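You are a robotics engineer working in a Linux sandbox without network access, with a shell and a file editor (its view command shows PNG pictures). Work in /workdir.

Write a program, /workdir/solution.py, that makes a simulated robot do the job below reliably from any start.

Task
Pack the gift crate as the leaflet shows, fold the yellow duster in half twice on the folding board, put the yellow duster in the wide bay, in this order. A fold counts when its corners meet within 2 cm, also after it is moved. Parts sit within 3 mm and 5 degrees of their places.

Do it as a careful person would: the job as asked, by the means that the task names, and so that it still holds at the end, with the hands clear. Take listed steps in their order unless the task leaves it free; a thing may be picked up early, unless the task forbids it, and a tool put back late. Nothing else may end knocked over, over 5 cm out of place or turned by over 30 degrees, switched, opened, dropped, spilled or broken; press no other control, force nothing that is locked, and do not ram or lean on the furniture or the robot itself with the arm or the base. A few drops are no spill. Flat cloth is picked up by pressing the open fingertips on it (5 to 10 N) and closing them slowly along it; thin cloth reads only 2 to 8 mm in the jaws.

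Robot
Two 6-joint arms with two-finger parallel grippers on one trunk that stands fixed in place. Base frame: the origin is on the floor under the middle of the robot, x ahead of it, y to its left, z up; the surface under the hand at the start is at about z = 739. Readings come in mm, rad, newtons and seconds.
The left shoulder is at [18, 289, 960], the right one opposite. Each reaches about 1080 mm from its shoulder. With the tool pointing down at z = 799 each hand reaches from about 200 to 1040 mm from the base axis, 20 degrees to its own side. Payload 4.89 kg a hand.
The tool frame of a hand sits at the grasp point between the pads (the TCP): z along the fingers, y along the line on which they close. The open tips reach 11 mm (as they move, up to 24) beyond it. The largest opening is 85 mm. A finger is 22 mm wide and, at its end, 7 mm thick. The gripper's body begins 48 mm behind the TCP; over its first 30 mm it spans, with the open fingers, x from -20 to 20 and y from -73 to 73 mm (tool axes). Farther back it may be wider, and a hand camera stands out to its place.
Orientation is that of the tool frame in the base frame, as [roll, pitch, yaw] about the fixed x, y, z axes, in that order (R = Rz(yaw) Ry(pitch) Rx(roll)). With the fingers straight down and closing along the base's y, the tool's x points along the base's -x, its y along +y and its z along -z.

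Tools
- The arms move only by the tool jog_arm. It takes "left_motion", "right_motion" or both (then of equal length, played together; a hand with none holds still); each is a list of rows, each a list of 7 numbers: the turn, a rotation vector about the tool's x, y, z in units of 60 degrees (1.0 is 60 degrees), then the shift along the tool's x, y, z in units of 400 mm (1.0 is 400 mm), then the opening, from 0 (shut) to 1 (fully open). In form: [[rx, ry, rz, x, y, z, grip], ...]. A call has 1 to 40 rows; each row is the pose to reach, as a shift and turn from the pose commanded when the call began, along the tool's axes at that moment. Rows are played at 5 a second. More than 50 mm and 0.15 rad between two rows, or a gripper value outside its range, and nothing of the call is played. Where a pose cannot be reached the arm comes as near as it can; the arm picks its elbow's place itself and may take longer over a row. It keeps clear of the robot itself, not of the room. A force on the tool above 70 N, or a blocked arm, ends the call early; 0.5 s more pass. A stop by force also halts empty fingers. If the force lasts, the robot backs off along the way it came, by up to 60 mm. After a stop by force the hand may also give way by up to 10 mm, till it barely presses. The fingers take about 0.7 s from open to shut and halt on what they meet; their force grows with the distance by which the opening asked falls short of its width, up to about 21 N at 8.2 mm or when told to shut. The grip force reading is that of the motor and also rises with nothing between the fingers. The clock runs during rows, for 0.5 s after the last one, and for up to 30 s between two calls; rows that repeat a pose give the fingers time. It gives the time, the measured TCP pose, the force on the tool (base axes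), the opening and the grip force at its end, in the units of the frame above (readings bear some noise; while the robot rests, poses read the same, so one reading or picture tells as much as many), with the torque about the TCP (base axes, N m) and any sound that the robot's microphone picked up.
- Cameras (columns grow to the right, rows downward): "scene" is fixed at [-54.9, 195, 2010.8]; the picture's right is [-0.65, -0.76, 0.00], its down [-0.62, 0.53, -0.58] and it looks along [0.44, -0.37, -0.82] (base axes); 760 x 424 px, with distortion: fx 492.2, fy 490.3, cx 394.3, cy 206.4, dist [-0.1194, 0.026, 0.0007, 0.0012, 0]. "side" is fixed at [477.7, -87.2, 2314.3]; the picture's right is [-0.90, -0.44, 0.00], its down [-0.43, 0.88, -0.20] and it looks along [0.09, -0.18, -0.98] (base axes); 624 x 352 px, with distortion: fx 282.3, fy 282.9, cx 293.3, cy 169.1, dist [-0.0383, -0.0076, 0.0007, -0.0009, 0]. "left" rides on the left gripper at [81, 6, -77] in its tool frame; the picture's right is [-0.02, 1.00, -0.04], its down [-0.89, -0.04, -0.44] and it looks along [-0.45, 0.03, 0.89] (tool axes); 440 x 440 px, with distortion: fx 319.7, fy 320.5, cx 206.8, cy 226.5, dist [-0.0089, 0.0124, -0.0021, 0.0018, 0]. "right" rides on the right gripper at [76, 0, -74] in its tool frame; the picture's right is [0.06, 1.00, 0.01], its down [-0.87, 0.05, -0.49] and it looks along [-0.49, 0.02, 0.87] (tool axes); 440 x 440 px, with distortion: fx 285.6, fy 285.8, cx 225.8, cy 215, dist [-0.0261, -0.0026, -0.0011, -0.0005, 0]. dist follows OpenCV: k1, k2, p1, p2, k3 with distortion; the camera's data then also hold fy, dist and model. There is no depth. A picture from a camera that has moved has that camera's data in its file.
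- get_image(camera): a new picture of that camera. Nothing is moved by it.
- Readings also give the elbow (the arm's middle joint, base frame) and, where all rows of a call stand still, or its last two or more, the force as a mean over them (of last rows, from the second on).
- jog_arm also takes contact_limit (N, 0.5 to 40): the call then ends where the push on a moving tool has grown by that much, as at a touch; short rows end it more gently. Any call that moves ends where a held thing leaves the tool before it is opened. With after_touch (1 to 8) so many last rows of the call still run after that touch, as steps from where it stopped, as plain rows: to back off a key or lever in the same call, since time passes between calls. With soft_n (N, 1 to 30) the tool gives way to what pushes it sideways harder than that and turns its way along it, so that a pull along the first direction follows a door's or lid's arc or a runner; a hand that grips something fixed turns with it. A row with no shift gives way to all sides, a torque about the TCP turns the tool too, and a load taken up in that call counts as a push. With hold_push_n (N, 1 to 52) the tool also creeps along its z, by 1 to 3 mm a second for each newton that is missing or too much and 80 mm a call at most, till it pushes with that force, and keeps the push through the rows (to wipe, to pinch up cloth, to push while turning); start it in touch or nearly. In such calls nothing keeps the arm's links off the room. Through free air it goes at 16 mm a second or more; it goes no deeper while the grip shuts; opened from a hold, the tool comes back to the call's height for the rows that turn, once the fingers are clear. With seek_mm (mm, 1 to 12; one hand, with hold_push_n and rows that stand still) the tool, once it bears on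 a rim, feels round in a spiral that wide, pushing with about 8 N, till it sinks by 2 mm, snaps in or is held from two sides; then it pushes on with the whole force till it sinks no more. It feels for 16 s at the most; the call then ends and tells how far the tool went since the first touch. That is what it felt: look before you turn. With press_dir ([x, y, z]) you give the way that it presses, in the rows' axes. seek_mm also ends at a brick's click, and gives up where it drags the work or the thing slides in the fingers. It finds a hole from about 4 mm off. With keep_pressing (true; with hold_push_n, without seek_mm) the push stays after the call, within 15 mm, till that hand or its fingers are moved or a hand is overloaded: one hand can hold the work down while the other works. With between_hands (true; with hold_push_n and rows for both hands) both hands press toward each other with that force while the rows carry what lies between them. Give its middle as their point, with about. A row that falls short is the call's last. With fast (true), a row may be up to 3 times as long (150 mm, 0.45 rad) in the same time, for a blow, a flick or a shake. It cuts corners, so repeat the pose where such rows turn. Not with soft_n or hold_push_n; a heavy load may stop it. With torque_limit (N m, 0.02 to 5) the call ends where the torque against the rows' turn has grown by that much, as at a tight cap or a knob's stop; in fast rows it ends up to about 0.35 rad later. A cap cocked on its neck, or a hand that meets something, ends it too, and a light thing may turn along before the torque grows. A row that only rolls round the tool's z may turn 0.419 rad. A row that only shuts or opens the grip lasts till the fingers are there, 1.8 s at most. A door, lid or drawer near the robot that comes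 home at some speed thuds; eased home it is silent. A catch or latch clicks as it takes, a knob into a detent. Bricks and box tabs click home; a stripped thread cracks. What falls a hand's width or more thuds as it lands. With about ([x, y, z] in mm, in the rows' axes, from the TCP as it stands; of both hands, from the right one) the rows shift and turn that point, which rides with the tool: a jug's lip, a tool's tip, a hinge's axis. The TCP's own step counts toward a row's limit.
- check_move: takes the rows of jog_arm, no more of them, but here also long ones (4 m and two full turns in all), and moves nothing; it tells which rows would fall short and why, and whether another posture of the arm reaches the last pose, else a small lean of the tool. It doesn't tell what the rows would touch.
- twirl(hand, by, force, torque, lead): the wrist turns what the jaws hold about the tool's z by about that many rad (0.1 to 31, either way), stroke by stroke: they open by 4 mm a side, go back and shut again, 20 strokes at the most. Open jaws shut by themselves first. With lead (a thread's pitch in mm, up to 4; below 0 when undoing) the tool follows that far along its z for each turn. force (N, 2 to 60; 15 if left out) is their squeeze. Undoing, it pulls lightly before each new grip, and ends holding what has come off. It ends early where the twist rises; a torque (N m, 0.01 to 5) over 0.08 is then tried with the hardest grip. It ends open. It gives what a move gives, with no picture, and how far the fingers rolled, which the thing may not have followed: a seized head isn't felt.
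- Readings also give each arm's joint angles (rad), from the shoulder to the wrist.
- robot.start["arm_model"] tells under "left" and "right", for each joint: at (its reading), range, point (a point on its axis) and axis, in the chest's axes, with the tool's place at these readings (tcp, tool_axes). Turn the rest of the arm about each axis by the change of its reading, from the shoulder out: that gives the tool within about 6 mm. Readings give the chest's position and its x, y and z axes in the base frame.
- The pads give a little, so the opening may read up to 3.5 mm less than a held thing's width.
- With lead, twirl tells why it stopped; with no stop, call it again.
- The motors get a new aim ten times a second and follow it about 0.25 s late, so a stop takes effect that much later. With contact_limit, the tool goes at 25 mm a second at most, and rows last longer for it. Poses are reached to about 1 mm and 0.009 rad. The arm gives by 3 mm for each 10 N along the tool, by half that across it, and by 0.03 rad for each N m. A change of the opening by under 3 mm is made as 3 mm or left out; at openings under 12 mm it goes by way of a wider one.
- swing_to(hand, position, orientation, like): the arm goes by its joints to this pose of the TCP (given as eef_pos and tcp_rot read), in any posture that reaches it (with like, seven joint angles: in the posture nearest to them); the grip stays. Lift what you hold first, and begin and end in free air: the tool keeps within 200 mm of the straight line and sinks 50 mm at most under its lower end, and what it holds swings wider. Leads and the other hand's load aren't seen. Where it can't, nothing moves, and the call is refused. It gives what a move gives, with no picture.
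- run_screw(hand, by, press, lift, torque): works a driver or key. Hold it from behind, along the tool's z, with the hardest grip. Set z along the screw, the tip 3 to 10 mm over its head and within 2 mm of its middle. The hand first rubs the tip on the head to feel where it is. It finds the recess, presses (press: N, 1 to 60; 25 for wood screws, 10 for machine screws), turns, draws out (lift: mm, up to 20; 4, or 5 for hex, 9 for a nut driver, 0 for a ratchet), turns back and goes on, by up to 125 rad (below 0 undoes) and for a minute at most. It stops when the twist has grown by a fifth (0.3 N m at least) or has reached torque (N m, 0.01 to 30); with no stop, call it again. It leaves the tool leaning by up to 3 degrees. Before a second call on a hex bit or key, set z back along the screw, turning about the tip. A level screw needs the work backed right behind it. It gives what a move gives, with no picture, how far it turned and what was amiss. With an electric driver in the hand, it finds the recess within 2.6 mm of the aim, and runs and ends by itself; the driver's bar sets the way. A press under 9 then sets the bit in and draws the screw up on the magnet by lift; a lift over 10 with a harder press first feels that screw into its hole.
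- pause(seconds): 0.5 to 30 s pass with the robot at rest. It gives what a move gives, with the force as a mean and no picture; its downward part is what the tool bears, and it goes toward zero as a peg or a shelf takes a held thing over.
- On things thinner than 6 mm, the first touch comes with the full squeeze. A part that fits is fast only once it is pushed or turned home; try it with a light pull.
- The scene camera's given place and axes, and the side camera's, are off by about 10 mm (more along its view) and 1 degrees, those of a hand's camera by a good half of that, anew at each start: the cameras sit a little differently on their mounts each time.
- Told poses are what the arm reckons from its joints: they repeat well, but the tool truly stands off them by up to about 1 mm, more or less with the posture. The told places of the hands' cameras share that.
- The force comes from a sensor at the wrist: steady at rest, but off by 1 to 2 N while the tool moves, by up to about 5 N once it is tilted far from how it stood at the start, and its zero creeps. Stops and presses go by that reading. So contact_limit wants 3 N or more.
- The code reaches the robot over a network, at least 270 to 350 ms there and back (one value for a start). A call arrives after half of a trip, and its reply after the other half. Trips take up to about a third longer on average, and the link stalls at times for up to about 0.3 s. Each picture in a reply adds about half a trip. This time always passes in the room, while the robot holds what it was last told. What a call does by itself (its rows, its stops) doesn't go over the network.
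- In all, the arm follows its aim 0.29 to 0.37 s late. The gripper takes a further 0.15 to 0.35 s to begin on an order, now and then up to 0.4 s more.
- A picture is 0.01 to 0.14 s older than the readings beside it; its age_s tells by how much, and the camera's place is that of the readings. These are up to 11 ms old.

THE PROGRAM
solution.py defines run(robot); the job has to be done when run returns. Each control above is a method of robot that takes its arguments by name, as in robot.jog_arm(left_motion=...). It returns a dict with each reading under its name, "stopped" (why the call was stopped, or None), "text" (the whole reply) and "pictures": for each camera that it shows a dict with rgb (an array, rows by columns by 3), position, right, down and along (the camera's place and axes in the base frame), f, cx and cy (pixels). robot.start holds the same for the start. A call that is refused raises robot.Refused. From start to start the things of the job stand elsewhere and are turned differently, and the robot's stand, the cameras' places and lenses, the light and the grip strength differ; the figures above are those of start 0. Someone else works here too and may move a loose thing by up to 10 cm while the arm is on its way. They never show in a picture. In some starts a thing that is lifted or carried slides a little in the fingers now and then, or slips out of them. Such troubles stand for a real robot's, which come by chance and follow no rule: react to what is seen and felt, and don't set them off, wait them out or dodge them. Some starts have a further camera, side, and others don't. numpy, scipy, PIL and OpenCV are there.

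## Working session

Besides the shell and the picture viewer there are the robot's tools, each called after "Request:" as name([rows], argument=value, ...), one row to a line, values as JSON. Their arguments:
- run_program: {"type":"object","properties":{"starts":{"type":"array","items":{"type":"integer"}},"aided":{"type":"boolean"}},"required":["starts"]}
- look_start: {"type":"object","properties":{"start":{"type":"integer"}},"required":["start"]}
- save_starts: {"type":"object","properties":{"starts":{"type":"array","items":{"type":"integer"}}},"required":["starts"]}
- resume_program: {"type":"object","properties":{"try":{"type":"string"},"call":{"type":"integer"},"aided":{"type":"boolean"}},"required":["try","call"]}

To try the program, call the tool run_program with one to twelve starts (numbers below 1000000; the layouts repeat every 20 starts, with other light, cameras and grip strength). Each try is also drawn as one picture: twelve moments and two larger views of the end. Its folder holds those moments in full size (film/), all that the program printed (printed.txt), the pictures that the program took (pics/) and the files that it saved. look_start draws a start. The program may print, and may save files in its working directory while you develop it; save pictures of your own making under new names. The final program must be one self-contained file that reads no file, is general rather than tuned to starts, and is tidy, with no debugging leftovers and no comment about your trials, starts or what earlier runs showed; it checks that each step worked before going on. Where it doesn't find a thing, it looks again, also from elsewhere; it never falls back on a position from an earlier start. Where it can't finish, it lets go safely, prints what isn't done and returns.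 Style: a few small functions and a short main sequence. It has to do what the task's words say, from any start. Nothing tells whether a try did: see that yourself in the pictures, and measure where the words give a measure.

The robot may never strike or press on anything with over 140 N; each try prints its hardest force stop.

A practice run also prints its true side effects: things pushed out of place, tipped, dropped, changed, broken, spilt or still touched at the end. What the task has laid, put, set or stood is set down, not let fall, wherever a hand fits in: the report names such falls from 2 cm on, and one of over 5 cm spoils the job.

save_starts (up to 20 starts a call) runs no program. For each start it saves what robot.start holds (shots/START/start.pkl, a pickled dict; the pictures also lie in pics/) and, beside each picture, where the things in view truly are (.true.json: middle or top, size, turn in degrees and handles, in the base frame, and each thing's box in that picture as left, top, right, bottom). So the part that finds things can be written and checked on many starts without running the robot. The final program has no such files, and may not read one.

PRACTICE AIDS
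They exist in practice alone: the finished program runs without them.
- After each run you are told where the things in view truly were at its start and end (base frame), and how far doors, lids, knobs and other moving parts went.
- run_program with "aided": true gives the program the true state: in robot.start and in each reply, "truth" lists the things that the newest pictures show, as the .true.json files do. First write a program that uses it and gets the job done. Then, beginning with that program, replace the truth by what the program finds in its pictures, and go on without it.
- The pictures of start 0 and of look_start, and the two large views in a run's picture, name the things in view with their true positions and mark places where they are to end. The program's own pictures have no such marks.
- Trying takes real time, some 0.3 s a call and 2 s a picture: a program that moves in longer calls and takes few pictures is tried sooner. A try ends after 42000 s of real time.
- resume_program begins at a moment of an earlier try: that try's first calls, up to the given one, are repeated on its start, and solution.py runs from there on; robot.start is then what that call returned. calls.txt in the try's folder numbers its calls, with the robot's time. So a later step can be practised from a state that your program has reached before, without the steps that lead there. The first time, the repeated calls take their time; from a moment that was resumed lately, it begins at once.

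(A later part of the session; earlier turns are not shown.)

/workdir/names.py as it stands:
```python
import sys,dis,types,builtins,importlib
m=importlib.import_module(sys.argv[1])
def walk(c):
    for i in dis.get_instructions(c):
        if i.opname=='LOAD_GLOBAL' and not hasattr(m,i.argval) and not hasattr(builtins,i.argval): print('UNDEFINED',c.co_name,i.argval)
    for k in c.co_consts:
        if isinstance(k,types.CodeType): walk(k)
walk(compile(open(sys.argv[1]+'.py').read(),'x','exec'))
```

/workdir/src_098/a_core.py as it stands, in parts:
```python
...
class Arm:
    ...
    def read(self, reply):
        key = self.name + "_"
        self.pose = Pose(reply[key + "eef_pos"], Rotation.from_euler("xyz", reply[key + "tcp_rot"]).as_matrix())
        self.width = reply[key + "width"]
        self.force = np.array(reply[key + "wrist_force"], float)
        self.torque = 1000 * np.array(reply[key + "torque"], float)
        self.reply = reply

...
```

View /workdir/v/a.png

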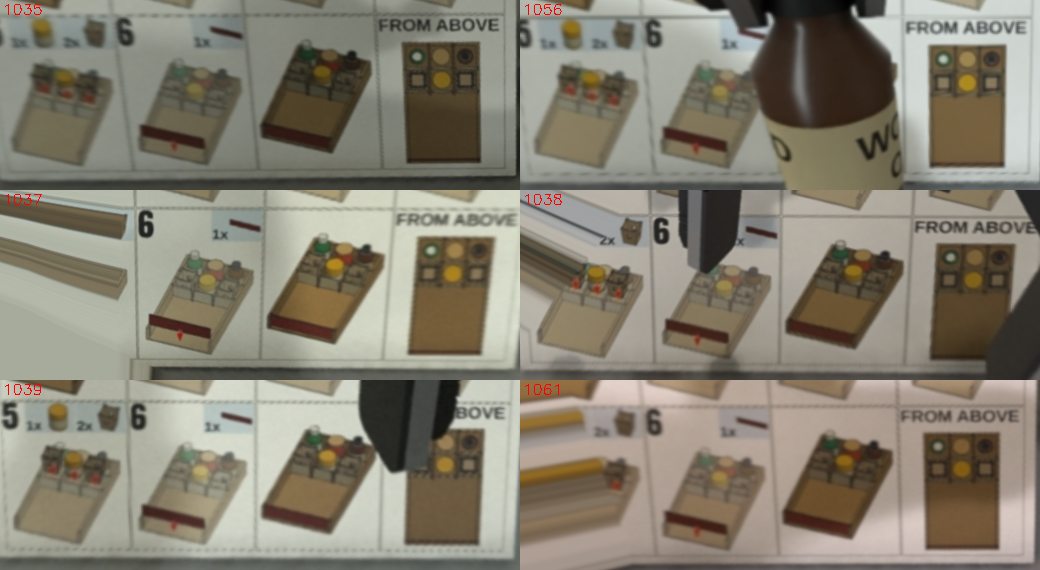

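```bash
cd /workdir; cat > t_f4.py <<'E'
import sys,glob,re,ast,numpy as np
from scipy.spatial.distance import pdist
def C(l): return np.array(ast.literal_eval(l[l.rindex('[['):]),float)
R=[];f=lambda v:''.join('%4d'%round(x) for x in np.ravel(v))
for r in sys.argv[1:]:
  for d in sorted(glob.glob(f'runs/{r}_start*')):
    L=open(d+'/notes.txt').read().split('\n')
    i1=[i for i,l in enumerate(L) if 'FOLD1' in l]; i2=[i for i,l in enumerate(L) if 'FOLD2' in l]; en=[l for l in L if ' END [' in l]
    if not en: continue
    c0=C([l for l in L[:i1[0]] if ' over ' in l][-1])
    far=sorted(np.argsort(-c0[:,0])[:2],key=lambda k:c0[k,1]); near=sorted(np.argsort(c0[:,0])[:2],key=lambda k:c0[k,1])
    M=L[:i2[0]]; g=lambda w:[l for l in M if w in l][-1]
    c0=C(g(' over ')); k=int(c0[far[1],0]>c0[far[0],0]); B,T=[far[k],near[k]],[near[1-k],far[1-k]]
    err=lambda c:(c[T].mean(0)-c[B].mean(0))[:2]
    h,c2,e=C(g(' p 1 ')),C(L[i2[0]]),C(en[0]); best=c2.copy(); best[T,:2]-=err(c2)
    adj=np.linalg.norm(e-np.roll(e,1,0),axis=1).max(); dy=c0[B,1].max()-c0[T,1].max()
    R.append((pdist(e).max(),d[5:].replace('_start','_')+' '+' '.join(g(' hold ').split()[2:7]).ljust(18)+' dy'+f(dy)+' dr'+f((h-c0)[B,:2].mean(0))+' held'+f(err(h))+' F2'+f(err(c2))+' |'+f([pdist(c2).max(),pdist(best).max(),pdist(e).max(),adj]),err(h),err(c2),dy,g(' hold ').split()[2]))
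for x in sorted(R,key=lambda x:x[0])[-22:]: print(x[1])
for a in('left','right'):
    S=[x for x in R if x[5]==a]; H=np.array([x[2] for x in S]); E=np.array([x[3] for x in S]); D=np.array([x[4] for x in S])
    print(a,len(S),'final mean',E.mean(0).round(1),'sd',E.std(0).round(1),'release sd',(E-H).std(0).round(1),'on dy',np.polyfit(D,E,1).round(2).tolist())
E
python3 t_f4.py 083 090 097 098
```

```text
098_1030 left 82 45 0 56    dy  -3 dr  -2  -1 held  -8  -4 F2  -6   0 |  10  10  12  12
098_1051 right 18 0 0 48    dy  -1 dr  -7   3 held  -2  -2 F2   5   0 |  11   8  13  13
083_180 left 39 45 0 56    dy  -6 dr   3   0 held  -6   6 F2   2   6 |  12   9  13  13
097_1035 right 18 30 15 40  dy  -3 dr  -2   2 held  -6  -2 F2  -4  -1 |  14  14  14  14
090_1008 left 97 55 15 56   dy  -1 dr   4   0 held  -8   2 F2   0   3 |   8   6  15  15
083_185 left 102 45 0 56   dy  -8 dr  -3   0 held -10   5 F2  -8   6 |  14   8  15  13
097_1044 right 17 30 15 40  dy  -1 dr   2   1 held -12  -1 F2  -4   0 |  14  14  16  16
090_1003 right -53 30 15 40 dy  -6 dr  -6   4 held -13  -5 F2  -4  -4 |  15  15  16  16
090_1018 right -59 45 15 48 dy  -3 dr   4   1 held -10   0 F2   0   0 |  10  10  18  18
098_1063 right -50 30 15 40 dy   0 dr   5  -1 held  -6   2 F2  -4   5 |  19  15  20  20
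097_1031 right 18 0 0 48    dy  -1 dr   2   0 held  -3  -6 F2  -4  -2 |  16  16  20  20
097_1045 left 100 45 0 56   dy  -6 dr   2  -2 held  -7   5 F2 -10   6 |  18  13  20  20
098_1037 right 19 30 0 48   dy  -6 dr   5  -2 held  -6   6 F2  -3   8 |  20  14  20  20
098_1056 right 19 0 0 48    dy  -4 dr   4   2 held  -6   6 F2   1   8 |  19  16  23  14
097_1032 left 75 45 0 56    dy  -7 dr  -1   0 held   2  -6 F2   8   1 |  24  24  24  24
097_1042 left 92 45 0 56    dy  -9 dr   1   0 held  -7   6 F2   0   6 |  18  15  25  25
090_1004 right 18 30 15 40  dy   4 dr  -1   2 held  -8  -2 F2   0  -1 |  26  26  28  28
090_1012 left 92 45 0 56    dy -18 dr   0   0 held -14  16 F2 -12  14 |  30  17  34  34
083_189 left 88 55 15 56   dy  -1 dr   1   0 held -16   0 F2  -6  -1 |  10   9  35  35
090_1005 left 108 45 0 56   dy  -8 dr  -2   2 held -10 -13 F2 -16 -10 |  37  34  36  32
083_149 left 91 55 15 56   dy   1 dr  -3  -2 held -15  10 F2 -14  10 |  31  21  40  40
090_1029 left 89 55 15 56   dy   3 dr   2   0 held -16  -2 F2  -6  -3 |  16  15  41  41
left 21 final mean [-4.   1.9] sd [5.9 5.1] release sd [4.4 2. ] on dy [[0.09, -0.47], [-3.53, -0.33]]
right 21 final mean [0.5 0.2] sd [4.1 3.5] release sd [3.8 1.4] on dy [[-0.04, -0.39], [0.46, -0.17]]
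```

```bash
cd /workdir && for r in 090_start1029 083_start189 097_start1042; do echo $r; sed -n '/FOLD2/,$p' runs/$r/notes.txt | grep -E 'FOLD2|took| c |END' | sed -E 's/\[[0-9, ]*\] \[\[/[[/; s/,//g' | sed -n '1,3p;10,16p'; done; cat >> t_f4.py <<'E'
S=[]
for x in R:
    r,s=x[1].split()[0].split('_'); L=open(f'runs/{r}_start{s}/notes.txt').read().split('FOLD2')[0].split('\n'); g=lambda w:[l for l in L if w in l][-1]
    gy=ast.literal_eval(g('AIM').split('AIM ')[1])[0][1][1]; hy=float(g(' hold ').split()[3]); a={'083':1.5,'090':1,'097':1}.get(r,0)
    S.append([(gy-hy-a)/.7,x[4],x[3][1]-a])
S=np.array(S); print('meas dy',S[:,0].mean().round(1),S[:,0].std().round(1),'corr true',np.corrcoef(S.T)[0,1].round(2),'ey on meas',np.polyfit(S[:,0],S[:,2],1).round(2))
E
python3 t_f4.py 083 090 097 098 | tail -1
```

```text
090_start1029
1418 FOLD2 [[40 144 6] [34 147 7] [37 139 7] [24 146 8]]
1461 took 2.9 [[-98 -12 6] [-104 -8 7] [-99 -16 7] [-120 -6 7]]
1463 c 2.9 [[-125 -5 5] [-132 -2 7] [-125 -9 7] [-149 -1 8]]
1477 c 2.9 [[-154 -123 5] [-153 -128 7] [-151 -118 7] [-148 -140 7]]
1479 c 2.9 [[-142 -137 5] [-143 -140 6] [-140 -131 7] [-145 -154 14]]
1480 c 2.9 [[-133 -164 9] [-136 -162 7] [-137 -153 5] [-143 -169 37]]
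1482 c 2.9 [[-129 -191 11] [-137 -197 15] [-140 -196 17] [-139 -229 7]]
1484 c 2.9 [[-123 -198 6] [-131 -202 6] [-134 -201 7] [-140 -235 6]]
1486 c 2.9 [[-115 -207 6] [-124 -210 6] [-126 -209 7] [-137 -242 7]]
1496 END [[-115 -207 6] [-124 -210 6] [-126 -209 7] [-137 -242 7]]
083_start189
1302 FOLD2 [[41 141 5] [39 136 6] [36 134 8] [31 141 8]]
1346 took 2.4 [[-96 -12 5] [-98 -18 6] [-98 -17 8] [-107 -8 8]]
1349 c 2.4 [[-122 -12 5] [-124 -18 7] [-123 -17 8] [-138 -7 8]]
1363 c 2.4 [[-135 -107 5] [-128 -105 7] [-132 -104 8] [-138 -120 6]]
1365 c 2.4 [[-121 -111 5] [-114 -110 7] [-119 -107 8] [-131 -134 6]]
1367 c 2.4 [[-118 -135 5] [-114 -131 5] [-119 -128 6] [-130 -159 17]]
1369 c 2.4 [[-116 -171 39] [-120 -170 49] [-125 -171 51] [-137 -200 43]]
1370 c 2.4 [[-105 -189 14] [-106 -191 16] [-112 -190 19] [-127 -217 6]]
1372 c 2.4 [[-102 -202 6] [-103 -202 7] [-109 -200 8] [-126 -227 6]]
1383 END [[-102 -203 6] [-104 -201 7] [-108 -199 8] [-126 -228 6]]
097_start1042
2082 FOLD2 [[33 144 20] [34 132 6] [37 137 6] [37 138 16]]
2134 took 5.5 [[-100 -7 23] [-99 -18 6] [-96 -14 6] [-97 -12 17]]
2137 c 5.5 [[-130 -4 14] [-130 -18 6] [-127 -13 6] [-127 -9 13]]
2153 c 3.3 [[-145 -135 13] [-128 -122 6] [-135 -123 6] [-138 -125 12]]
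2154 c 3.3 [[-143 -136 22] [-124 -136 6] [-131 -135 6] [-136 -132 14]]
2156 c 3.3 [[-136 -142 41] [-119 -151 14] [-126 -147 18] [-129 -139 28]]
2158 c 3.3 [[-134 -191 57] [-114 -176 49] [-121 -176 48] [-126 -181 56]]
2160 c 3.3 [[-119 -195 23] [-101 -192 6] [-108 -191 7] [-111 -191 17]]
2162 c 3.3 [[-121 -210 25] [-104 -207 6] [-110 -206 7] [-113 -206 18]]
2173 END [[-121 -211 22] [-103 -206 6] [-110 -206 7] [-113 -206 18]]
meas dy -2.1 3.6 corr true 0.63 ey on meas [0.03 0.25]
```

```bash
cd /workdir && python3 strip.py && python3 names.py final; cp final.py solution.py; grep -n -E 'note\(|DEBUG|truth|open\(|watch\(|gaps\(' solution.py; awk 'length>120' solution.py | wc -l; sed -n 1,45p solution.py; ls runs | grep -E 'start2[0-9][0-9]$'
```

```text
unused local edges eye
unused local edges eye
unused local edges eye
undefined {'trouble'} 2216 lines
394:    def gaps(x):
0
"""Pack the gift crate by its leaflet, fold the yellow duster twice and lay it in the wide bay.

Lengths are in mm and angles in rad, in the robot's base frame unless a name says otherwise.
"""
import contextlib
import copy
import itertools
from collections import namedtuple

import cv2
import numpy as np
from scipy import ndimage
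from scipy.optimize import least_squares
from scipy.spatial.distance import cdist
from scipy.spatial.transform import Rotation

UP = np.array([0.0, 0.0, 1.0])
DEG = np.pi / 180
FULL_OPENING = 85.0
SLOW, BRISK = 45.0, 80.0  # mm a row


class Failed(Exception):
    """A step could not be done."""


def first(items):
    return items[0]


# ---------------------------------------------------------------- geometry

def unit(v):
    return v / np.maximum(np.linalg.norm(v, axis=-1, keepdims=True), 1e-9)


def wrap(angle, period=2 * np.pi):
    return (angle + period / 2) % period - period / 2


def heading(angle):
    return np.array([np.cos(angle), np.sin(angle), 0.0])


def bearing(v):
```

Request:
run_program(starts=[200,201,202,203,204,205,206,207,208,209,210,211], aided=false)

```text
start 200: the program ran to its end; ended at 1420 s after 722 calls; force stops 0; side effects: none; picture: runs/099_start200/film.png
truly, at the start (base frame, mm): long pale divider middle [762.0, -275.0, 763.0], turned -96.0 degrees; short dark divider middle [695.0, -268.0, 763.0], turned -96.0 degrees; long pale divider middle [797.0, -271.0, 763.0], turned -97.0 degrees; short dark divider middle [727.0, -279.0, 763.0], turned -98.0 degrees; name board middle [661.0, -264.0, 763.0], turned -96.0 degrees; feed bottle middle [501.0, -171.0, 782.0], turned 104.0 degrees; twine spool middle [476.0, -328.0, 770.0], turned -69.0 degrees; oil bottle middle [625.0, -371.0, 782.0], turned 167.0 degrees; seedling pot middle [588.0, -196.0, 770.0], turned 156.0 degrees; wax jar middle [718.0, -384.0, 769.0], turned -3.0 degrees; seedling pot middle [526.0, -274.0, 770.0], turned 149.0 degrees; yellow duster middle [656.0, 206.0, 759.0], its own corners [[727.0, 296.0, 768.0], [745.0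, 225.0, 744.0], [578.0, 151.0, 744.0], [647.0, 267.0, 749.0]], 32% lying open; folding board top [682.0, 246.0, 744.0], turned -96.0 degrees; wide bay top [579.0, -21.0, 744.0], turned -107.0 degrees; gift crate middle [634.0, -38.0, 762.0], turned -107.0 degrees; wooden pot middle [834.0, -590.0, 1207.0], turned -94.0 degrees
truly, at the end (base frame, mm): long pale divider middle [720.0, -65.0, 764.0], turned -107.0 degrees; short dark divider middle [708.0, -90.0, 764.0], turned -17.0 degrees; long pale divider middle [666.0, -49.0, 764.0], turned -107.0 degrees; short dark divider middle [724.0, -37.0, 764.0], turned -17.0 degrees; name board middle [499.0, 3.0, 764.0], turned -107.0 degrees; feed bottle middle [765.0, -22.0, 788.0], turned 108.0 degrees; twine spool middle [748.0, -74.0, 776.0], turned -65.0 degrees; oil bottle middle [732.0, -126.0, 788.0], turned -174.0 degrees; seedling pot middle [677.0, -109.0, 776.0], turned 163.0 degrees; wax jar middle [693.0, -57.0, 775.0], turned 106.0 degrees; seedling pot middle [710.0, -5.0, 776.0], turned -107.0 degrees; yellow duster middle [581.0, -31.0, 750.0], its own corners [[535.0, 45.0, 748.0], [539.0, 39.0, 748.0], [524.0, 36.0, 753.0], [541.0, 40.0, 746.0]], 27% lying open; folding board top [682.0, 246.0, 744.0], turned -96.0 degrees; wide bay top [580.0, -22.0, 744.0], turned -107.0 degrees; gift crate middle [636.0, -39.0, 762.0], turned -107.0 degrees; leaflet middle [979.0, -158.0, 871.0], turned -91.0 degrees
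Done: the crate is packed and the folded duster lies in its wide bay.

start 201: the program ran to its end; ended at 1251 s after 620 calls; force stops 0; side effects: none; picture: runs/099_start201/film.png
truly, at the start (base frame, mm): long pale divider middle [660.0, -335.0, 758.0], turned 84.0 degrees; short dark divider middle [696.0, -339.0, 758.0], turned -96.0 degrees; long pale divider middle [802.0, -350.0, 758.0], turned -96.0 degrees; short dark divider middle [732.0, -340.0, 758.0], turned -96.0 degrees; name board middle [765.0, -360.0, 758.0], turned 85.0 degrees; feed bottle middle [448.0, -367.0, 778.0], turned 140.0 degrees; twine spool middle [586.0, -232.0, 765.0], turned 16.0 degrees; oil bottle middle [496.0, -266.0, 778.0], turned -174.0 degrees; seedling pot middle [570.0, -386.0, 765.0], turned 165.0 degrees; wax jar middle [691.0, -457.0, 764.0], turned -82.0 degrees; seedling pot middle [563.0, -304.0, 765.0], turned -123.0 degrees; yellow duster middle [664.0, 200.0, 754.0], its own corners [[719.0, 267.0, 738.0], [750.0, 199.0, 753.0], [563.0, 125.0, 738.0], [652.0, 275.0, 750.0]], 32% lying open; folding board top [681.0, 175.0, 737.0], turned -96.0 degrees; wide bay top [586.0, -89.0, 738.0], turned -96.0 degrees; gift crate middle [646.0, -96.0, 757.0], turned -96.0 degrees; wooden pot middle [839.0, -661.0, 1201.0], turned -94.0 degrees
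truly, at the end (base frame, mm): long pale divider middle [738.0, -106.0, 759.0], turned 84.0 degrees; short dark divider middle [730.0, -134.0, 759.0], turned -6.0 degrees; long pale divider middle [679.0, -99.0, 759.0], turned -96.0 degrees; short dark divider middle [737.0, -77.0, 759.0], turned -6.0 degrees; name board middle [499.0, -80.0, 759.0], turned 84.0 degrees; feed bottle middle [774.0, -52.0, 784.0], turned 169.0 degrees; twine spool middle [768.0, -110.0, 771.0], turned 15.0 degrees; oil bottle middle [762.0, -166.0, 784.0], turned -173.0 degrees; seedling pot middle [702.0, -160.0, 771.0], turned 174.0 degrees; wax jar middle [708.0, -103.0, 770.0], turned 23.0 degrees; seedling pot middle [715.0, -45.0, 771.0], turned -96.0 degrees; yellow duster middle [590.0, -91.0, 741.0], its own corners [[537.0, -24.0, 739.0], [535.0, -26.0, 741.0], [534.0, -22.0, 742.0], [533.0, -25.0, 743.0]], 27% lying open; folding board top [681.0, 175.0, 737.0], turned -96.0 degrees; wide bay top [586.0, -89.0, 738.0], turned -96.0 degrees; gift crate middle [646.0, -96.0, 757.0], turned -96.0 degrees; leaflet middle [980.0, -166.0, 859.0], turned -91.0 degrees
Done: the crate is packed and the folded duster lies in its wide bay.

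start 202: the program ran to its end; ended at 1480 s after 815 calls; force stops 0; side effects: none; picture: runs/099_start202/film.png
truly, at the start (base frame, mm): long pale divider middle [713.0, 52.0, 764.0], turned -77.0 degrees; short dark divider middle [648.0, 41.0, 764.0], turned -76.0 degrees; long pale divider middle [746.0, 60.0, 764.0], turned -77.0 degrees; short dark divider middle [683.0, 36.0, 764.0], turned -77.0 degrees; name board middle [614.0, 38.0, 764.0], turned -74.0 degrees; feed bottle middle [501.0, 56.0, 783.0], turned -84.0 degrees; twine spool middle [497.0, -128.0, 771.0], turned -44.0 degrees; oil bottle middle [430.0, 38.0, 783.0], turned 61.0 degrees; seedling pot middle [576.0, -70.0, 771.0], turned -84.0 degrees; wax jar middle [527.0, -1.0, 770.0], turned 102.0 degrees; seedling pot middle [448.0, -63.0, 771.0], turned -60.0 degrees; yellow duster middle [439.0, 507.0, 761.0], its own corners [[501.0, 590.0, 759.0], [524.0, 527.0, 752.0], [342.0, 417.0, 746.0], [409.0, 580.0, 754.0]], 34% lying open; folding board top [462.0, 516.0, 745.0], turned -77.0 degrees; wide bay top [468.0, 241.0, 746.0], turned -83.0 degrees; gift crate middle [524.0, 248.0, 763.0], turned -83.0 degrees; leaflet middle [842.0, 306.0, 881.0], turned -84.0 degrees
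truly, at the end (base frame, mm): long pale divider middle [612.0, 259.0, 765.0], turned -82.0 degrees; short dark divider middle [612.0, 233.0, 765.0], turned 8.0 degrees; long pale divider middle [557.0, 252.0, 765.0], turned -82.0 degrees; short dark divider middle [605.0, 286.0, 765.0], turned 8.0 degrees; name board middle [389.0, 228.0, 765.0], turned -82.0 degrees; feed bottle middle [632.0, 316.0, 788.0], turned -44.0 degrees; twine spool middle [638.0, 265.0, 777.0], turned -5.0 degrees; oil bottle middle [647.0, 211.0, 788.0], turned 86.0 degrees; seedling pot middle [592.0, 203.0, 776.0], turned -82.0 degrees; wax jar middle [584.0, 255.0, 776.0], turned 82.0 degrees; seedling pot middle [576.0, 310.0, 776.0], turned -82.0 degrees; yellow duster middle [474.0, 237.0, 750.0], its own corners [[398.0, 287.0, 749.0], [400.0, 278.0, 754.0], [406.0, 281.0, 747.0], [403.0, 283.0, 748.0]], 26% lying open; folding board top [462.0, 516.0, 745.0], turned -77.0 degrees; wide bay top [470.0, 240.0, 746.0], turned -82.0 degrees; gift crate middle [526.0, 248.0, 763.0], turned -82.0 degrees; leaflet middle [842.0, 306.0, 881.0], turned -84.0 degrees
Done: the crate is packed and the folded duster lies in its wide bay.

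start 203: the program ran to its end; ended at 1369 s after 716 calls; force stops 0; side effects: none; picture: runs/099_start203/film.png
truly, at the start (base frame, mm): long pale divider middle [584.0, -97.0, 767.0], turned -84.0 degrees; short dark divider middle [616.0, -94.0, 767.0], turned -84.0 degrees; long pale divider middle [712.0, -84.0, 767.0], turned -84.0 degrees; short dark divider middle [648.0, -90.0, 767.0], turned -84.0 degrees; name board middle [680.0, -87.0, 767.0], turned -84.0 degrees; feed bottle middle [511.0, -72.0, 785.0], turned -146.0 degrees; twine spool middle [452.0, -74.0, 774.0], turned -22.0 degrees; oil bottle middle [380.0, -57.0, 785.0], turned 131.0 degrees; seedling pot middle [538.0, -181.0, 773.0], turned 64.0 degrees; wax jar middle [444.0, -208.0, 773.0], turned 36.0 degrees; seedling pot middle [389.0, -124.0, 773.0], turned 104.0 degrees; yellow duster middle [515.0, 427.0, 766.0], its own corners [[591.0, 508.0, 758.0], [596.0, 433.0, 765.0], [417.0, 363.0, 749.0], [501.0, 491.0, 772.0]], 31% lying open; folding board top [493.0, 406.0, 749.0], turned -84.0 degrees; wide bay top [455.0, 139.0, 749.0], turned -94.0 degrees; wooden pot middle [819.0, -379.0, 1215.0], turned -82.0 degrees; wooden pot middle [831.0, -514.0, 1215.0], turned 1.0 degrees
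truly, at the end (base frame, mm): long pale divider middle [594.0, 131.0, 768.0], turned -93.0 degrees; short dark divider middle [592.0, 157.0, 768.0], turned -3.0 degrees; long pale divider middle [540.0, 135.0, 768.0], turned -93.0 degrees; short dark divider middle [589.0, 106.0, 768.0], turned -4.0 degrees; name board middle [376.0, 146.0, 768.0], turned -93.0 degrees; feed bottle middle [626.0, 181.0, 791.0], turned -128.0 degrees; twine spool middle [621.0, 129.0, 779.0], turned -32.0 degrees; oil bottle middle [618.0, 77.0, 791.0], turned 122.0 degrees; seedling pot middle [563.0, 81.0, 779.0], turned 177.0 degrees; wax jar middle [566.0, 133.0, 778.0], turned 86.0 degrees; seedling pot middle [571.0, 185.0, 779.0], turned 176.0 degrees; yellow duster middle [456.0, 138.0, 753.0], its own corners [[393.0, 195.0, 750.0], [392.0, 193.0, 751.0], [393.0, 199.0, 752.0], [391.0, 196.0, 752.0]], 26% lying open; folding board top [493.0, 406.0, 749.0], turned -84.0 degrees; wide bay top [455.0, 140.0, 749.0], turned -94.0 degrees; gift crate middle [510.0, 136.0, 766.0], turned -94.0 degrees; leaflet middle [857.0, 157.0, 883.0], turned -76.0 degrees
Done: the crate is packed and the folded duster lies in its wide bay.

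start 204: the program ran to its end; ended at 1432 s after 720 calls; force stops 0; side effects: none; picture: runs/099_start204/film.png
truly, at the start (base frame, mm): long pale divider middle [699.0, -271.0, 759.0], turned -95.0 degrees; short dark divider middle [629.0, -265.0, 759.0], turned -95.0 degrees; long pale divider middle [733.0, -274.0, 759.0], turned -95.0 degrees; short dark divider middle [664.0, -268.0, 759.0], turned -95.0 degrees; name board middle [594.0, -262.0, 759.0], turned -95.0 degrees; feed bottle middle [400.0, -287.0, 779.0], turned -174.0 degrees; twine spool middle [466.0, -256.0, 767.0], turned 39.0 degrees; oil bottle middle [462.0, -157.0, 779.0], turned -11.0 degrees; seedling pot middle [537.0, -362.0, 766.0], turned 163.0 degrees; wax jar middle [406.0, -360.0, 766.0], turned 40.0 degrees; seedling pot middle [540.0, -190.0, 766.0], turned 90.0 degrees; yellow duster middle [600.0, 210.0, 755.0], its own corners [[700.0, 288.0, 756.0], [686.0, 236.0, 746.0], [499.0, 153.0, 740.0], [564.0, 276.0, 757.0]], 31% lying open; folding board top [603.0, 249.0, 739.0], turned -95.0 degrees; wide bay top [507.0, -22.0, 740.0], turned -108.0 degrees; gift crate middle [563.0, -41.0, 758.0], turned -108.0 degrees; wooden pot middle [779.0, -584.0, 1205.0], turned -93.0 degrees
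truly, at the end (base frame, mm): long pale divider middle [649.0, -67.0, 760.0], turned -108.0 degrees; short dark divider middle [654.0, -40.0, 760.0], turned -18.0 degrees; long pale divider middle [593.0, -50.0, 760.0], turned -108.0 degrees; short dark divider middle [636.0, -93.0, 760.0], turned -18.0 degrees; name board middle [424.0, 4.0, 760.0], turned -108.0 degrees; feed bottle middle [695.0, -22.0, 785.0], turned -112.0 degrees; twine spool middle [677.0, -76.0, 773.0], turned 42.0 degrees; oil bottle middle [659.0, -131.0, 785.0], turned 6.0 degrees; seedling pot middle [604.0, -114.0, 772.0], turned 162.0 degrees; wax jar middle [621.0, -59.0, 772.0], turned 102.0 degrees; seedling pot middle [639.0, -4.0, 772.0], turned 72.0 degrees; yellow duster middle [508.0, -24.0, 743.0], its own corners [[459.0, 50.0, 742.0], [467.0, 50.0, 743.0], [450.0, 48.0, 744.0], [464.0, 46.0, 741.0]], 27% lying open; folding board top [603.0, 249.0, 739.0], turned -95.0 degrees; wide bay top [506.0, -22.0, 740.0], turned -108.0 degrees; gift crate middle [562.0, -40.0, 758.0], turned -108.0 degrees; leaflet middle [917.0, -73.0, 875.0], turned -85.0 degrees
Done: the crate is packed and the folded duster lies in its wide bay.

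start 205: the program ran to its end; ended at 1418 s after 722 calls; force stops 0; side effects: none; picture: runs/099_start205/film.png
truly, at the start (base frame, mm): long pale divider middle [789.0, -18.0, 760.0], turned -80.0 degrees; short dark divider middle [718.0, -25.0, 760.0], turned -80.0 degrees; long pale divider middle [824.0, -5.0, 760.0], turned -80.0 degrees; short dark divider middle [753.0, -18.0, 760.0], turned -80.0 degrees; name board middle [680.0, -22.0, 760.0], turned -80.0 degrees; feed bottle middle [535.0, -170.0, 780.0], turned -139.0 degrees; twine spool middle [580.0, 24.0, 767.0], turned 9.0 degrees; oil bottle middle [595.0, -165.0, 780.0], turned -175.0 degrees; seedling pot middle [743.0, -146.0, 767.0], turned 96.0 degrees; wax jar middle [497.0, -95.0, 766.0], turned 161.0 degrees; seedling pot middle [489.0, 10.0, 767.0], turned 162.0 degrees; yellow duster middle [531.0, 472.0, 757.0], its own corners [[613.0, 556.0, 755.0], [616.0, 508.0, 742.0], [429.0, 402.0, 740.0], [529.0, 533.0, 749.0]], 31% lying open; folding board top [560.0, 465.0, 739.0], turned -80.0 degrees; wide bay top [527.0, 184.0, 740.0], turned -80.0 degrees; gift crate middle [588.0, 195.0, 759.0], turned -80.0 degrees
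truly, at the end (base frame, mm): long pale divider middle [680.0, 211.0, 761.0], turned -80.0 degrees; short dark divider middle [681.0, 182.0, 761.0], turned 10.0 degrees; long pale divider middle [620.0, 201.0, 761.0], turned -80.0 degrees; short dark divider middle [670.0, 239.0, 761.0], turned 10.0 degrees; name board middle [439.0, 167.0, 761.0], turned -80.0 degrees; feed bottle middle [699.0, 275.0, 786.0], turned -109.0 degrees; twine spool middle [710.0, 216.0, 774.0], turned 23.0 degrees; oil bottle middle [721.0, 159.0, 786.0], turned -146.0 degrees; seedling pot middle [661.0, 147.0, 773.0], turned 100.0 degrees; wax jar middle [650.0, 206.0, 773.0], turned 147.0 degrees; seedling pot middle [640.0, 263.0, 773.0], turned -170.0 degrees; yellow duster middle [527.0, 184.0, 744.0], its own corners [[456.0, 229.0, 742.0], [455.0, 225.0, 742.0], [447.0, 222.0, 745.0], [456.0, 227.0, 741.0]], 26% lying open; folding board top [560.0, 465.0, 739.0], turned -80.0 degrees; wide bay top [527.0, 184.0, 740.0], turned -80.0 degrees; gift crate middle [588.0, 194.0, 759.0], turned -80.0 degrees; leaflet middle [978.0, 196.0, 872.0], turned -81.0 degrees
Done: the crate is packed and the folded duster lies in its wide bay.

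start 206: the program ran to its end; ended at 1104 s after 596 calls; force stops 0; side effects: none; picture: runs/099_start206/film.png
truly, at the start (base frame, mm): long pale divider middle [706.0, -343.0, 772.0], turned -98.0 degrees; short dark divider middle [632.0, -332.0, 772.0], turned -98.0 degrees; long pale divider middle [743.0, -348.0, 772.0], turned -98.0 degrees; short dark divider middle [669.0, -337.0, 772.0], turned -98.0 degrees; name board middle [595.0, -326.0, 772.0], turned -98.0 degrees; feed bottle middle [498.0, -251.0, 794.0], turned -137.0 degrees; twine spool middle [408.0, -335.0, 780.0], turned 154.0 degrees; oil bottle middle [444.0, -272.0, 794.0], turned 169.0 degrees; seedling pot middle [496.0, -358.0, 780.0], turned -133.0 degrees; wax jar middle [400.0, -399.0, 779.0], turned 157.0 degrees; seedling pot middle [648.0, -462.0, 780.0], turned 82.0 degrees; yellow duster middle [616.0, 173.0, 767.0], its own corners [[714.0, 225.0, 756.0], [708.0, 145.0, 758.0], [495.0, 153.0, 751.0], [634.0, 237.0, 770.0]], 31% lying open; folding board top [641.0, 182.0, 751.0], turned -98.0 degrees; wide bay top [528.0, -111.0, 752.0], turned -99.0 degrees; wooden pot middle [763.0, -659.0, 1218.0], turned -96.0 degrees; gift crate middle [590.0, -121.0, 771.0], turned -99.0 degrees
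truly, at the end (base frame, mm): long pale divider middle [685.0, -136.0, 773.0], turned -99.0 degrees; short dark divider middle [676.0, -165.0, 773.0], turned -9.0 degrees; long pale divider middle [623.0, -126.0, 773.0], turned -99.0 degrees; short dark divider middle [686.0, -105.0, 773.0], turned -9.0 degrees; name board middle [435.0, -97.0, 773.0], turned -99.0 degrees; feed bottle middle [724.0, -80.0, 800.0], turned -121.0 degrees; twine spool middle [717.0, -139.0, 787.0], turned 124.0 degrees; oil bottle middle [707.0, -201.0, 800.0], turned 169.0 degrees; seedling pot middle [663.0, -70.0, 786.0], turned -99.0 degrees; wax jar middle [653.0, -129.0, 786.0], turned -128.0 degrees; seedling pot middle [645.0, -190.0, 786.0], turned 172.0 degrees; yellow duster middle [530.0, -114.0, 755.0], its own corners [[481.0, -44.0, 753.0], [481.0, -47.0, 754.0], [477.0, -43.0, 755.0], [474.0, -48.0, 755.0]], 27% lying open; folding board top [641.0, 182.0, 751.0], turned -98.0 degrees; wide bay top [526.0, -111.0, 752.0], turned -99.0 degrees; gift crate middle [589.0, -121.0, 771.0], turned -99.0 degrees; leaflet middle [938.0, -231.0, 871.0], turned -105.0 degrees
Done: the crate is packed and the folded duster lies in its wide bay.

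start 207: the program ran to its end; ended at 1133 s after 598 calls; force stops 0; side effects: none; picture: runs/099_start207/film.png
truly, at the start (base frame, mm): long pale divider middle [770.0, -377.0, 766.0], turned 78.0 degrees; short dark divider middle [665.0, -366.0, 766.0], turned -102.0 degrees; long pale divider middle [699.0, -373.0, 766.0], turned 78.0 degrees; short dark divider middle [733.0, -380.0, 766.0], turned -102.0 degrees; name board middle [630.0, -359.0, 766.0], turned -102.0 degrees; feed bottle middle [655.0, -491.0, 786.0], turned 158.0 degrees; twine spool middle [542.0, -248.0, 774.0], turned -96.0 degrees; oil bottle middle [476.0, -232.0, 786.0], turned -6.0 degrees; seedling pot middle [534.0, -441.0, 774.0], turned -53.0 degrees; wax jar middle [463.0, -428.0, 773.0], turned -40.0 degrees; seedling pot middle [523.0, -338.0, 774.0], turned 73.0 degrees; yellow duster middle [725.0, 117.0, 763.0], its own corners [[823.0, 183.0, 763.0], [829.0, 118.0, 747.0], [613.0, 49.0, 747.0], [670.0, 205.0, 747.0]], 37% lying open; folding board top [702.0, 147.0, 746.0], turned -102.0 degrees; wide bay top [575.0, -99.0, 747.0], turned -103.0 degrees; gift crate middle [633.0, -112.0, 765.0], turned -103.0 degrees; wooden pot middle [774.0, -700.0, 1211.0], turned -100.0 degrees
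truly, at the end (base frame, mm): long pale divider middle [665.0, -119.0, 767.0], turned 77.0 degrees; short dark divider middle [713.0, -158.0, 767.0], turned -13.0 degrees; long pale divider middle [723.0, -131.0, 767.0], turned 77.0 degrees; short dark divider middle [725.0, -103.0, 767.0], turned -13.0 degrees; name board middle [492.0, -78.0, 767.0], turned -103.0 degrees; feed bottle middle [764.0, -83.0, 792.0], turned -128.0 degrees; twine spool middle [751.0, -139.0, 780.0], turned -97.0 degrees; oil bottle middle [738.0, -194.0, 792.0], turned -7.0 degrees; seedling pot middle [707.0, -71.0, 780.0], turned -13.0 degrees; wax jar middle [694.0, -125.0, 779.0], turned 34.0 degrees; seedling pot middle [681.0, -180.0, 780.0], turned 77.0 degrees; yellow duster middle [580.0, -102.0, 752.0], its own corners [[523.0, -37.0, 748.0], [535.0, -35.0, 749.0], [524.0, -33.0, 748.0], [519.0, -37.0, 750.0]], 27% lying open; folding board top [702.0, 147.0, 746.0], turned -102.0 degrees; wide bay top [576.0, -98.0, 747.0], turned -103.0 degrees; gift crate middle [634.0, -111.0, 765.0], turned -103.0 degrees; leaflet middle [968.0, -198.0, 870.0], turned -112.0 degrees
Done: the crate is packed and the folded duster lies in its wide bay.

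start 208: the program ran to its end; ended at 1477 s after 802 calls; force stops 0; side effects: none; picture: runs/099_start208/film.png
truly, at the start (base frame, mm): long pale divider middle [783.0, 16.0, 769.0], turned -76.0 degrees; short dark divider middle [711.0, -3.0, 769.0], turned -76.0 degrees; long pale divider middle [820.0, 25.0, 769.0], turned -76.0 degrees; short dark divider middle [747.0, 6.0, 769.0], turned -76.0 degrees; name board middle [674.0, -12.0, 769.0], turned -76.0 degrees; feed bottle middle [479.0, 30.0, 790.0], turned -63.0 degrees; twine spool middle [576.0, -156.0, 777.0], turned -134.0 degrees; oil bottle middle [480.0, -63.0, 790.0], turned 17.0 degrees; seedling pot middle [633.0, -113.0, 777.0], turned -63.0 degrees; wax jar middle [512.0, -151.0, 776.0], turned -174.0 degrees; seedling pot middle [601.0, -30.0, 777.0], turned -157.0 degrees; yellow duster middle [514.0, 462.0, 762.0], its own corners [[547.0, 541.0, 748.0], [606.0, 484.0, 751.0], [427.0, 394.0, 748.0], [480.0, 523.0, 751.0]], 34% lying open; folding board top [520.0, 475.0, 747.0], turned -76.0 degrees; wide bay top [526.0, 195.0, 748.0], turned -82.0 degrees; gift crate middle [589.0, 204.0, 768.0], turned -82.0 degrees; wooden pot middle [958.0, -254.0, 1214.0], turned -73.0 degrees
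truly, at the end (base frame, mm): long pale divider middle [687.0, 220.0, 770.0], turned -81.0 degrees; short dark divider middle [687.0, 189.0, 770.0], turned 9.0 degrees; long pale divider middle [625.0, 209.0, 770.0], turned -81.0 degrees; short dark divider middle [679.0, 249.0, 770.0], turned 9.0 degrees; name board middle [436.0, 183.0, 770.0], turned -81.0 degrees; feed bottle middle [709.0, 285.0, 797.0], turned -37.0 degrees; twine spool middle [718.0, 226.0, 783.0], turned -91.0 degrees; oil bottle middle [727.0, 164.0, 797.0], turned 41.0 degrees; seedling pot middle [664.0, 155.0, 783.0], turned 7.0 degrees; wax jar middle [655.0, 216.0, 782.0], turned 180.0 degrees; seedling pot middle [647.0, 275.0, 783.0], turned -81.0 degrees; yellow duster middle [531.0, 193.0, 751.0], its own corners [[452.0, 240.0, 750.0], [459.0, 239.0, 755.0], [467.0, 242.0, 749.0], [459.0, 242.0, 750.0]], 28% lying open; folding board top [520.0, 475.0, 747.0], turned -76.0 degrees; wide bay top [527.0, 196.0, 748.0], turned -81.0 degrees; gift crate middle [590.0, 205.0, 768.0], turned -81.0 degrees; leaflet middle [928.0, 158.0, 875.0], turned -71.0 degrees
Done: the crate is packed and the folded duster lies in its wide bay.

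start 209: the program ran to its end; ended at 1278 s after 664 calls; force stops 0; side effects: none; picture: runs/099_start209/film.png
truly, at the start (base frame, mm): long pale divider middle [815.0, 8.0, 759.0], turned -76.0 degrees; short dark divider middle [750.0, -8.0, 759.0], turned -76.0 degrees; long pale divider middle [848.0, 17.0, 759.0], turned -76.0 degrees; short dark divider middle [782.0, 0.0, 759.0], turned -76.0 degrees; name board middle [718.0, -20.0, 759.0], turned -74.0 degrees; feed bottle middle [556.0, 21.0, 779.0], turned -100.0 degrees; twine spool middle [654.0, 51.0, 766.0], turned -46.0 degrees; oil bottle middle [523.0, -22.0, 779.0], turned 119.0 degrees; seedling pot middle [662.0, -104.0, 766.0], turned 113.0 degrees; wax jar middle [618.0, -32.0, 765.0], turned 8.0 degrees; seedling pot middle [596.0, -119.0, 766.0], turned -68.0 degrees; yellow duster middle [552.0, 456.0, 755.0], its own corners [[612.0, 560.0, 754.0], [643.0, 504.0, 740.0], [478.0, 364.0, 740.0], [450.0, 503.0, 740.0]], 38% lying open; folding board top [560.0, 471.0, 740.0], turned -76.0 degrees; wide bay top [567.0, 201.0, 741.0], turned -73.0 degrees; gift crate middle [622.0, 218.0, 758.0], turned -73.0 degrees
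truly, at the end (base frame, mm): long pale divider middle [709.0, 245.0, 760.0], turned -73.0 degrees; short dark divider middle [697.0, 270.0, 760.0], turned 17.0 degrees; long pale divider middle [654.0, 228.0, 760.0], turned -73.0 degrees; short dark divider middle [713.0, 218.0, 760.0], turned 17.0 degrees; name board middle [488.0, 176.0, 760.0], turned -73.0 degrees; feed bottle middle [718.0, 307.0, 784.0], turned -66.0 degrees; twine spool middle [735.0, 253.0, 772.0], turned -50.0 degrees; oil bottle middle [753.0, 200.0, 784.0], turned 140.0 degrees; seedling pot middle [665.0, 290.0, 772.0], turned -163.0 degrees; wax jar middle [681.0, 236.0, 771.0], turned -4.0 degrees; seedling pot middle [698.0, 183.0, 772.0], turned -72.0 degrees; yellow duster middle [569.0, 199.0, 745.0], its own corners [[500.0, 243.0, 741.0], [496.0, 240.0, 742.0], [498.0, 241.0, 742.0], [496.0, 238.0, 743.0]], 26% lying open; folding board top [560.0, 471.0, 740.0], turned -76.0 degrees; wide bay top [568.0, 201.0, 741.0], turned -73.0 degrees; gift crate middle [624.0, 219.0, 758.0], turned -73.0 degrees; leaflet middle [982.0, 222.0, 859.0], turned -73.0 degrees
Done: the crate is packed and the folded duster lies in its wide bay.

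start 210: the program ran to its end; ended at 1382 s after 718 calls; force stops 0; side effects: none; picture: runs/099_start210/film.png
truly, at the start (base frame, mm): long pale divider middle [532.0, -216.0, 764.0], turned 81.0 degrees; short dark divider middle [568.0, -222.0, 764.0], turned -99.0 degrees; long pale divider middle [677.0, -239.0, 764.0], turned -99.0 degrees; short dark divider middle [604.0, -227.0, 764.0], turned -99.0 degrees; name board middle [643.0, -220.0, 764.0], turned 79.0 degrees; feed bottle middle [402.0, -130.0, 785.0], turned -2.0 degrees; twine spool middle [503.0, -115.0, 772.0], turned 140.0 degrees; oil bottle middle [508.0, -338.0, 785.0], turned -96.0 degrees; seedling pot middle [574.0, -341.0, 771.0], turned 100.0 degrees; wax jar middle [459.0, -165.0, 771.0], turned 77.0 degrees; seedling pot middle [367.0, -243.0, 771.0], turned 83.0 degrees; yellow duster middle [582.0, 302.0, 760.0], its own corners [[636.0, 367.0, 743.0], [676.0, 305.0, 747.0], [487.0, 250.0, 743.0], [546.0, 374.0, 743.0]], 30% lying open; folding board top [582.0, 292.0, 742.0], turned -99.0 degrees; wide bay top [458.0, 22.0, 743.0], turned -97.0 degrees; wooden pot middle [695.0, -550.0, 1207.0], turned -97.0 degrees; gift crate middle [520.0, 14.0, 763.0], turned -97.0 degrees
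truly, at the end (base frame, mm): long pale divider middle [615.0, 3.0, 765.0], turned -97.0 degrees; short dark divider middle [615.0, 33.0, 765.0], turned -7.0 degrees; long pale divider middle [553.0, 10.0, 765.0], turned -97.0 degrees; short dark divider middle [606.0, -27.0, 765.0], turned -7.0 degrees; name board middle [370.0, 33.0, 765.0], turned 83.0 degrees; feed bottle middle [654.0, 59.0, 791.0], turned 15.0 degrees; twine spool middle [646.0, -2.0, 778.0], turned -158.0 degrees; oil bottle middle [639.0, -61.0, 791.0], turned -80.0 degrees; seedling pot middle [577.0, -54.0, 777.0], turned 173.0 degrees; wax jar middle [584.0, 5.0, 777.0], turned 50.0 degrees; seedling pot middle [592.0, 66.0, 777.0], turned 84.0 degrees; yellow duster middle [465.0, 14.0, 749.0], its own corners [[413.0, 84.0, 749.0], [417.0, 84.0, 750.0], [403.0, 79.0, 748.0], [420.0, 80.0, 746.0]], 27% lying open; folding board top [582.0, 292.0, 742.0], turned -99.0 degrees; wide bay top [459.0, 21.0, 743.0], turned -97.0 degrees; gift crate middle [521.0, 14.0, 763.0], turned -97.0 degrees; leaflet middle [822.0, -36.0, 862.0], turned -98.0 degrees
Done: the crate is packed and the folded duster lies in its wide bay.

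start 211: the program ran to its end; ended at 1245 s after 648 calls; force stops 0; side effects: none; picture: runs/099_start211/film.png
truly, at the start (base frame, mm): long pale divider middle [623.0, -393.0, 758.0], turned -103.0 degrees; short dark divider middle [551.0, -377.0, 758.0], turned -103.0 degrees; long pale divider middle [656.0, -410.0, 758.0], turned -104.0 degrees; short dark divider middle [587.0, -385.0, 758.0], turned -103.0 degrees; name board middle [517.0, -362.0, 758.0], turned -105.0 degrees; feed bottle middle [698.0, -518.0, 779.0], turned 9.0 degrees; twine spool middle [360.0, -349.0, 766.0], turned 166.0 degrees; oil bottle middle [394.0, -251.0, 779.0], turned 143.0 degrees; seedling pot middle [433.0, -351.0, 765.0], turned 108.0 degrees; wax jar middle [401.0, -440.0, 765.0], turned -82.0 degrees; seedling pot middle [332.0, -428.0, 765.0], turned -168.0 degrees; yellow duster middle [580.0, 133.0, 753.0], its own corners [[695.0, 159.0, 745.0], [670.0, 87.0, 749.0], [461.0, 105.0, 737.0], [586.0, 211.0, 742.0]], 35% lying open; folding board top [599.0, 135.0, 737.0], turned -103.0 degrees; wide bay top [480.0, -111.0, 738.0], turned -106.0 degrees; gift crate middle [540.0, -128.0, 757.0], turned -106.0 degrees; leaflet middle [865.0, -236.0, 862.0], turned -107.0 degrees
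truly, at the end (base frame, mm): long pale divider middle [632.0, -155.0, 759.0], turned -106.0 degrees; short dark divider middle [620.0, -182.0, 759.0], turned -16.0 degrees; long pale divider middle [572.0, -137.0, 759.0], turned -106.0 degrees; short dark divider middle [635.0, -126.0, 759.0], turned -17.0 degrees; name board middle [392.0, -85.0, 759.0], turned -106.0 degrees; feed bottle middle [678.0, -106.0, 785.0], turned 51.0 degrees; twine spool middle [661.0, -163.0, 772.0], turned 177.0 degrees; oil bottle middle [644.0, -221.0, 785.0], turned 154.0 degrees; seedling pot middle [585.0, -203.0, 771.0], turned 74.0 degrees; wax jar middle [601.0, -146.0, 771.0], turned -12.0 degrees; seedling pot middle [618.0, -88.0, 771.0], turned 164.0 degrees; yellow duster middle [483.0, -111.0, 740.0], its own corners [[441.0, -39.0, 738.0], [440.0, -40.0, 739.0], [437.0, -35.0, 741.0], [435.0, -38.0, 742.0]], 25% lying open; folding board top [599.0, 135.0, 737.0], turned -103.0 degrees; wide bay top [480.0, -111.0, 738.0], turned -106.0 degrees; gift crate middle [540.0, -128.0, 757.0], turned -106.0 degrees; leaflet middle [865.0, -236.0, 862.0], turned -107.0 degrees
Done: the crate is packed and the folded duster lies in its wide bay.
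```

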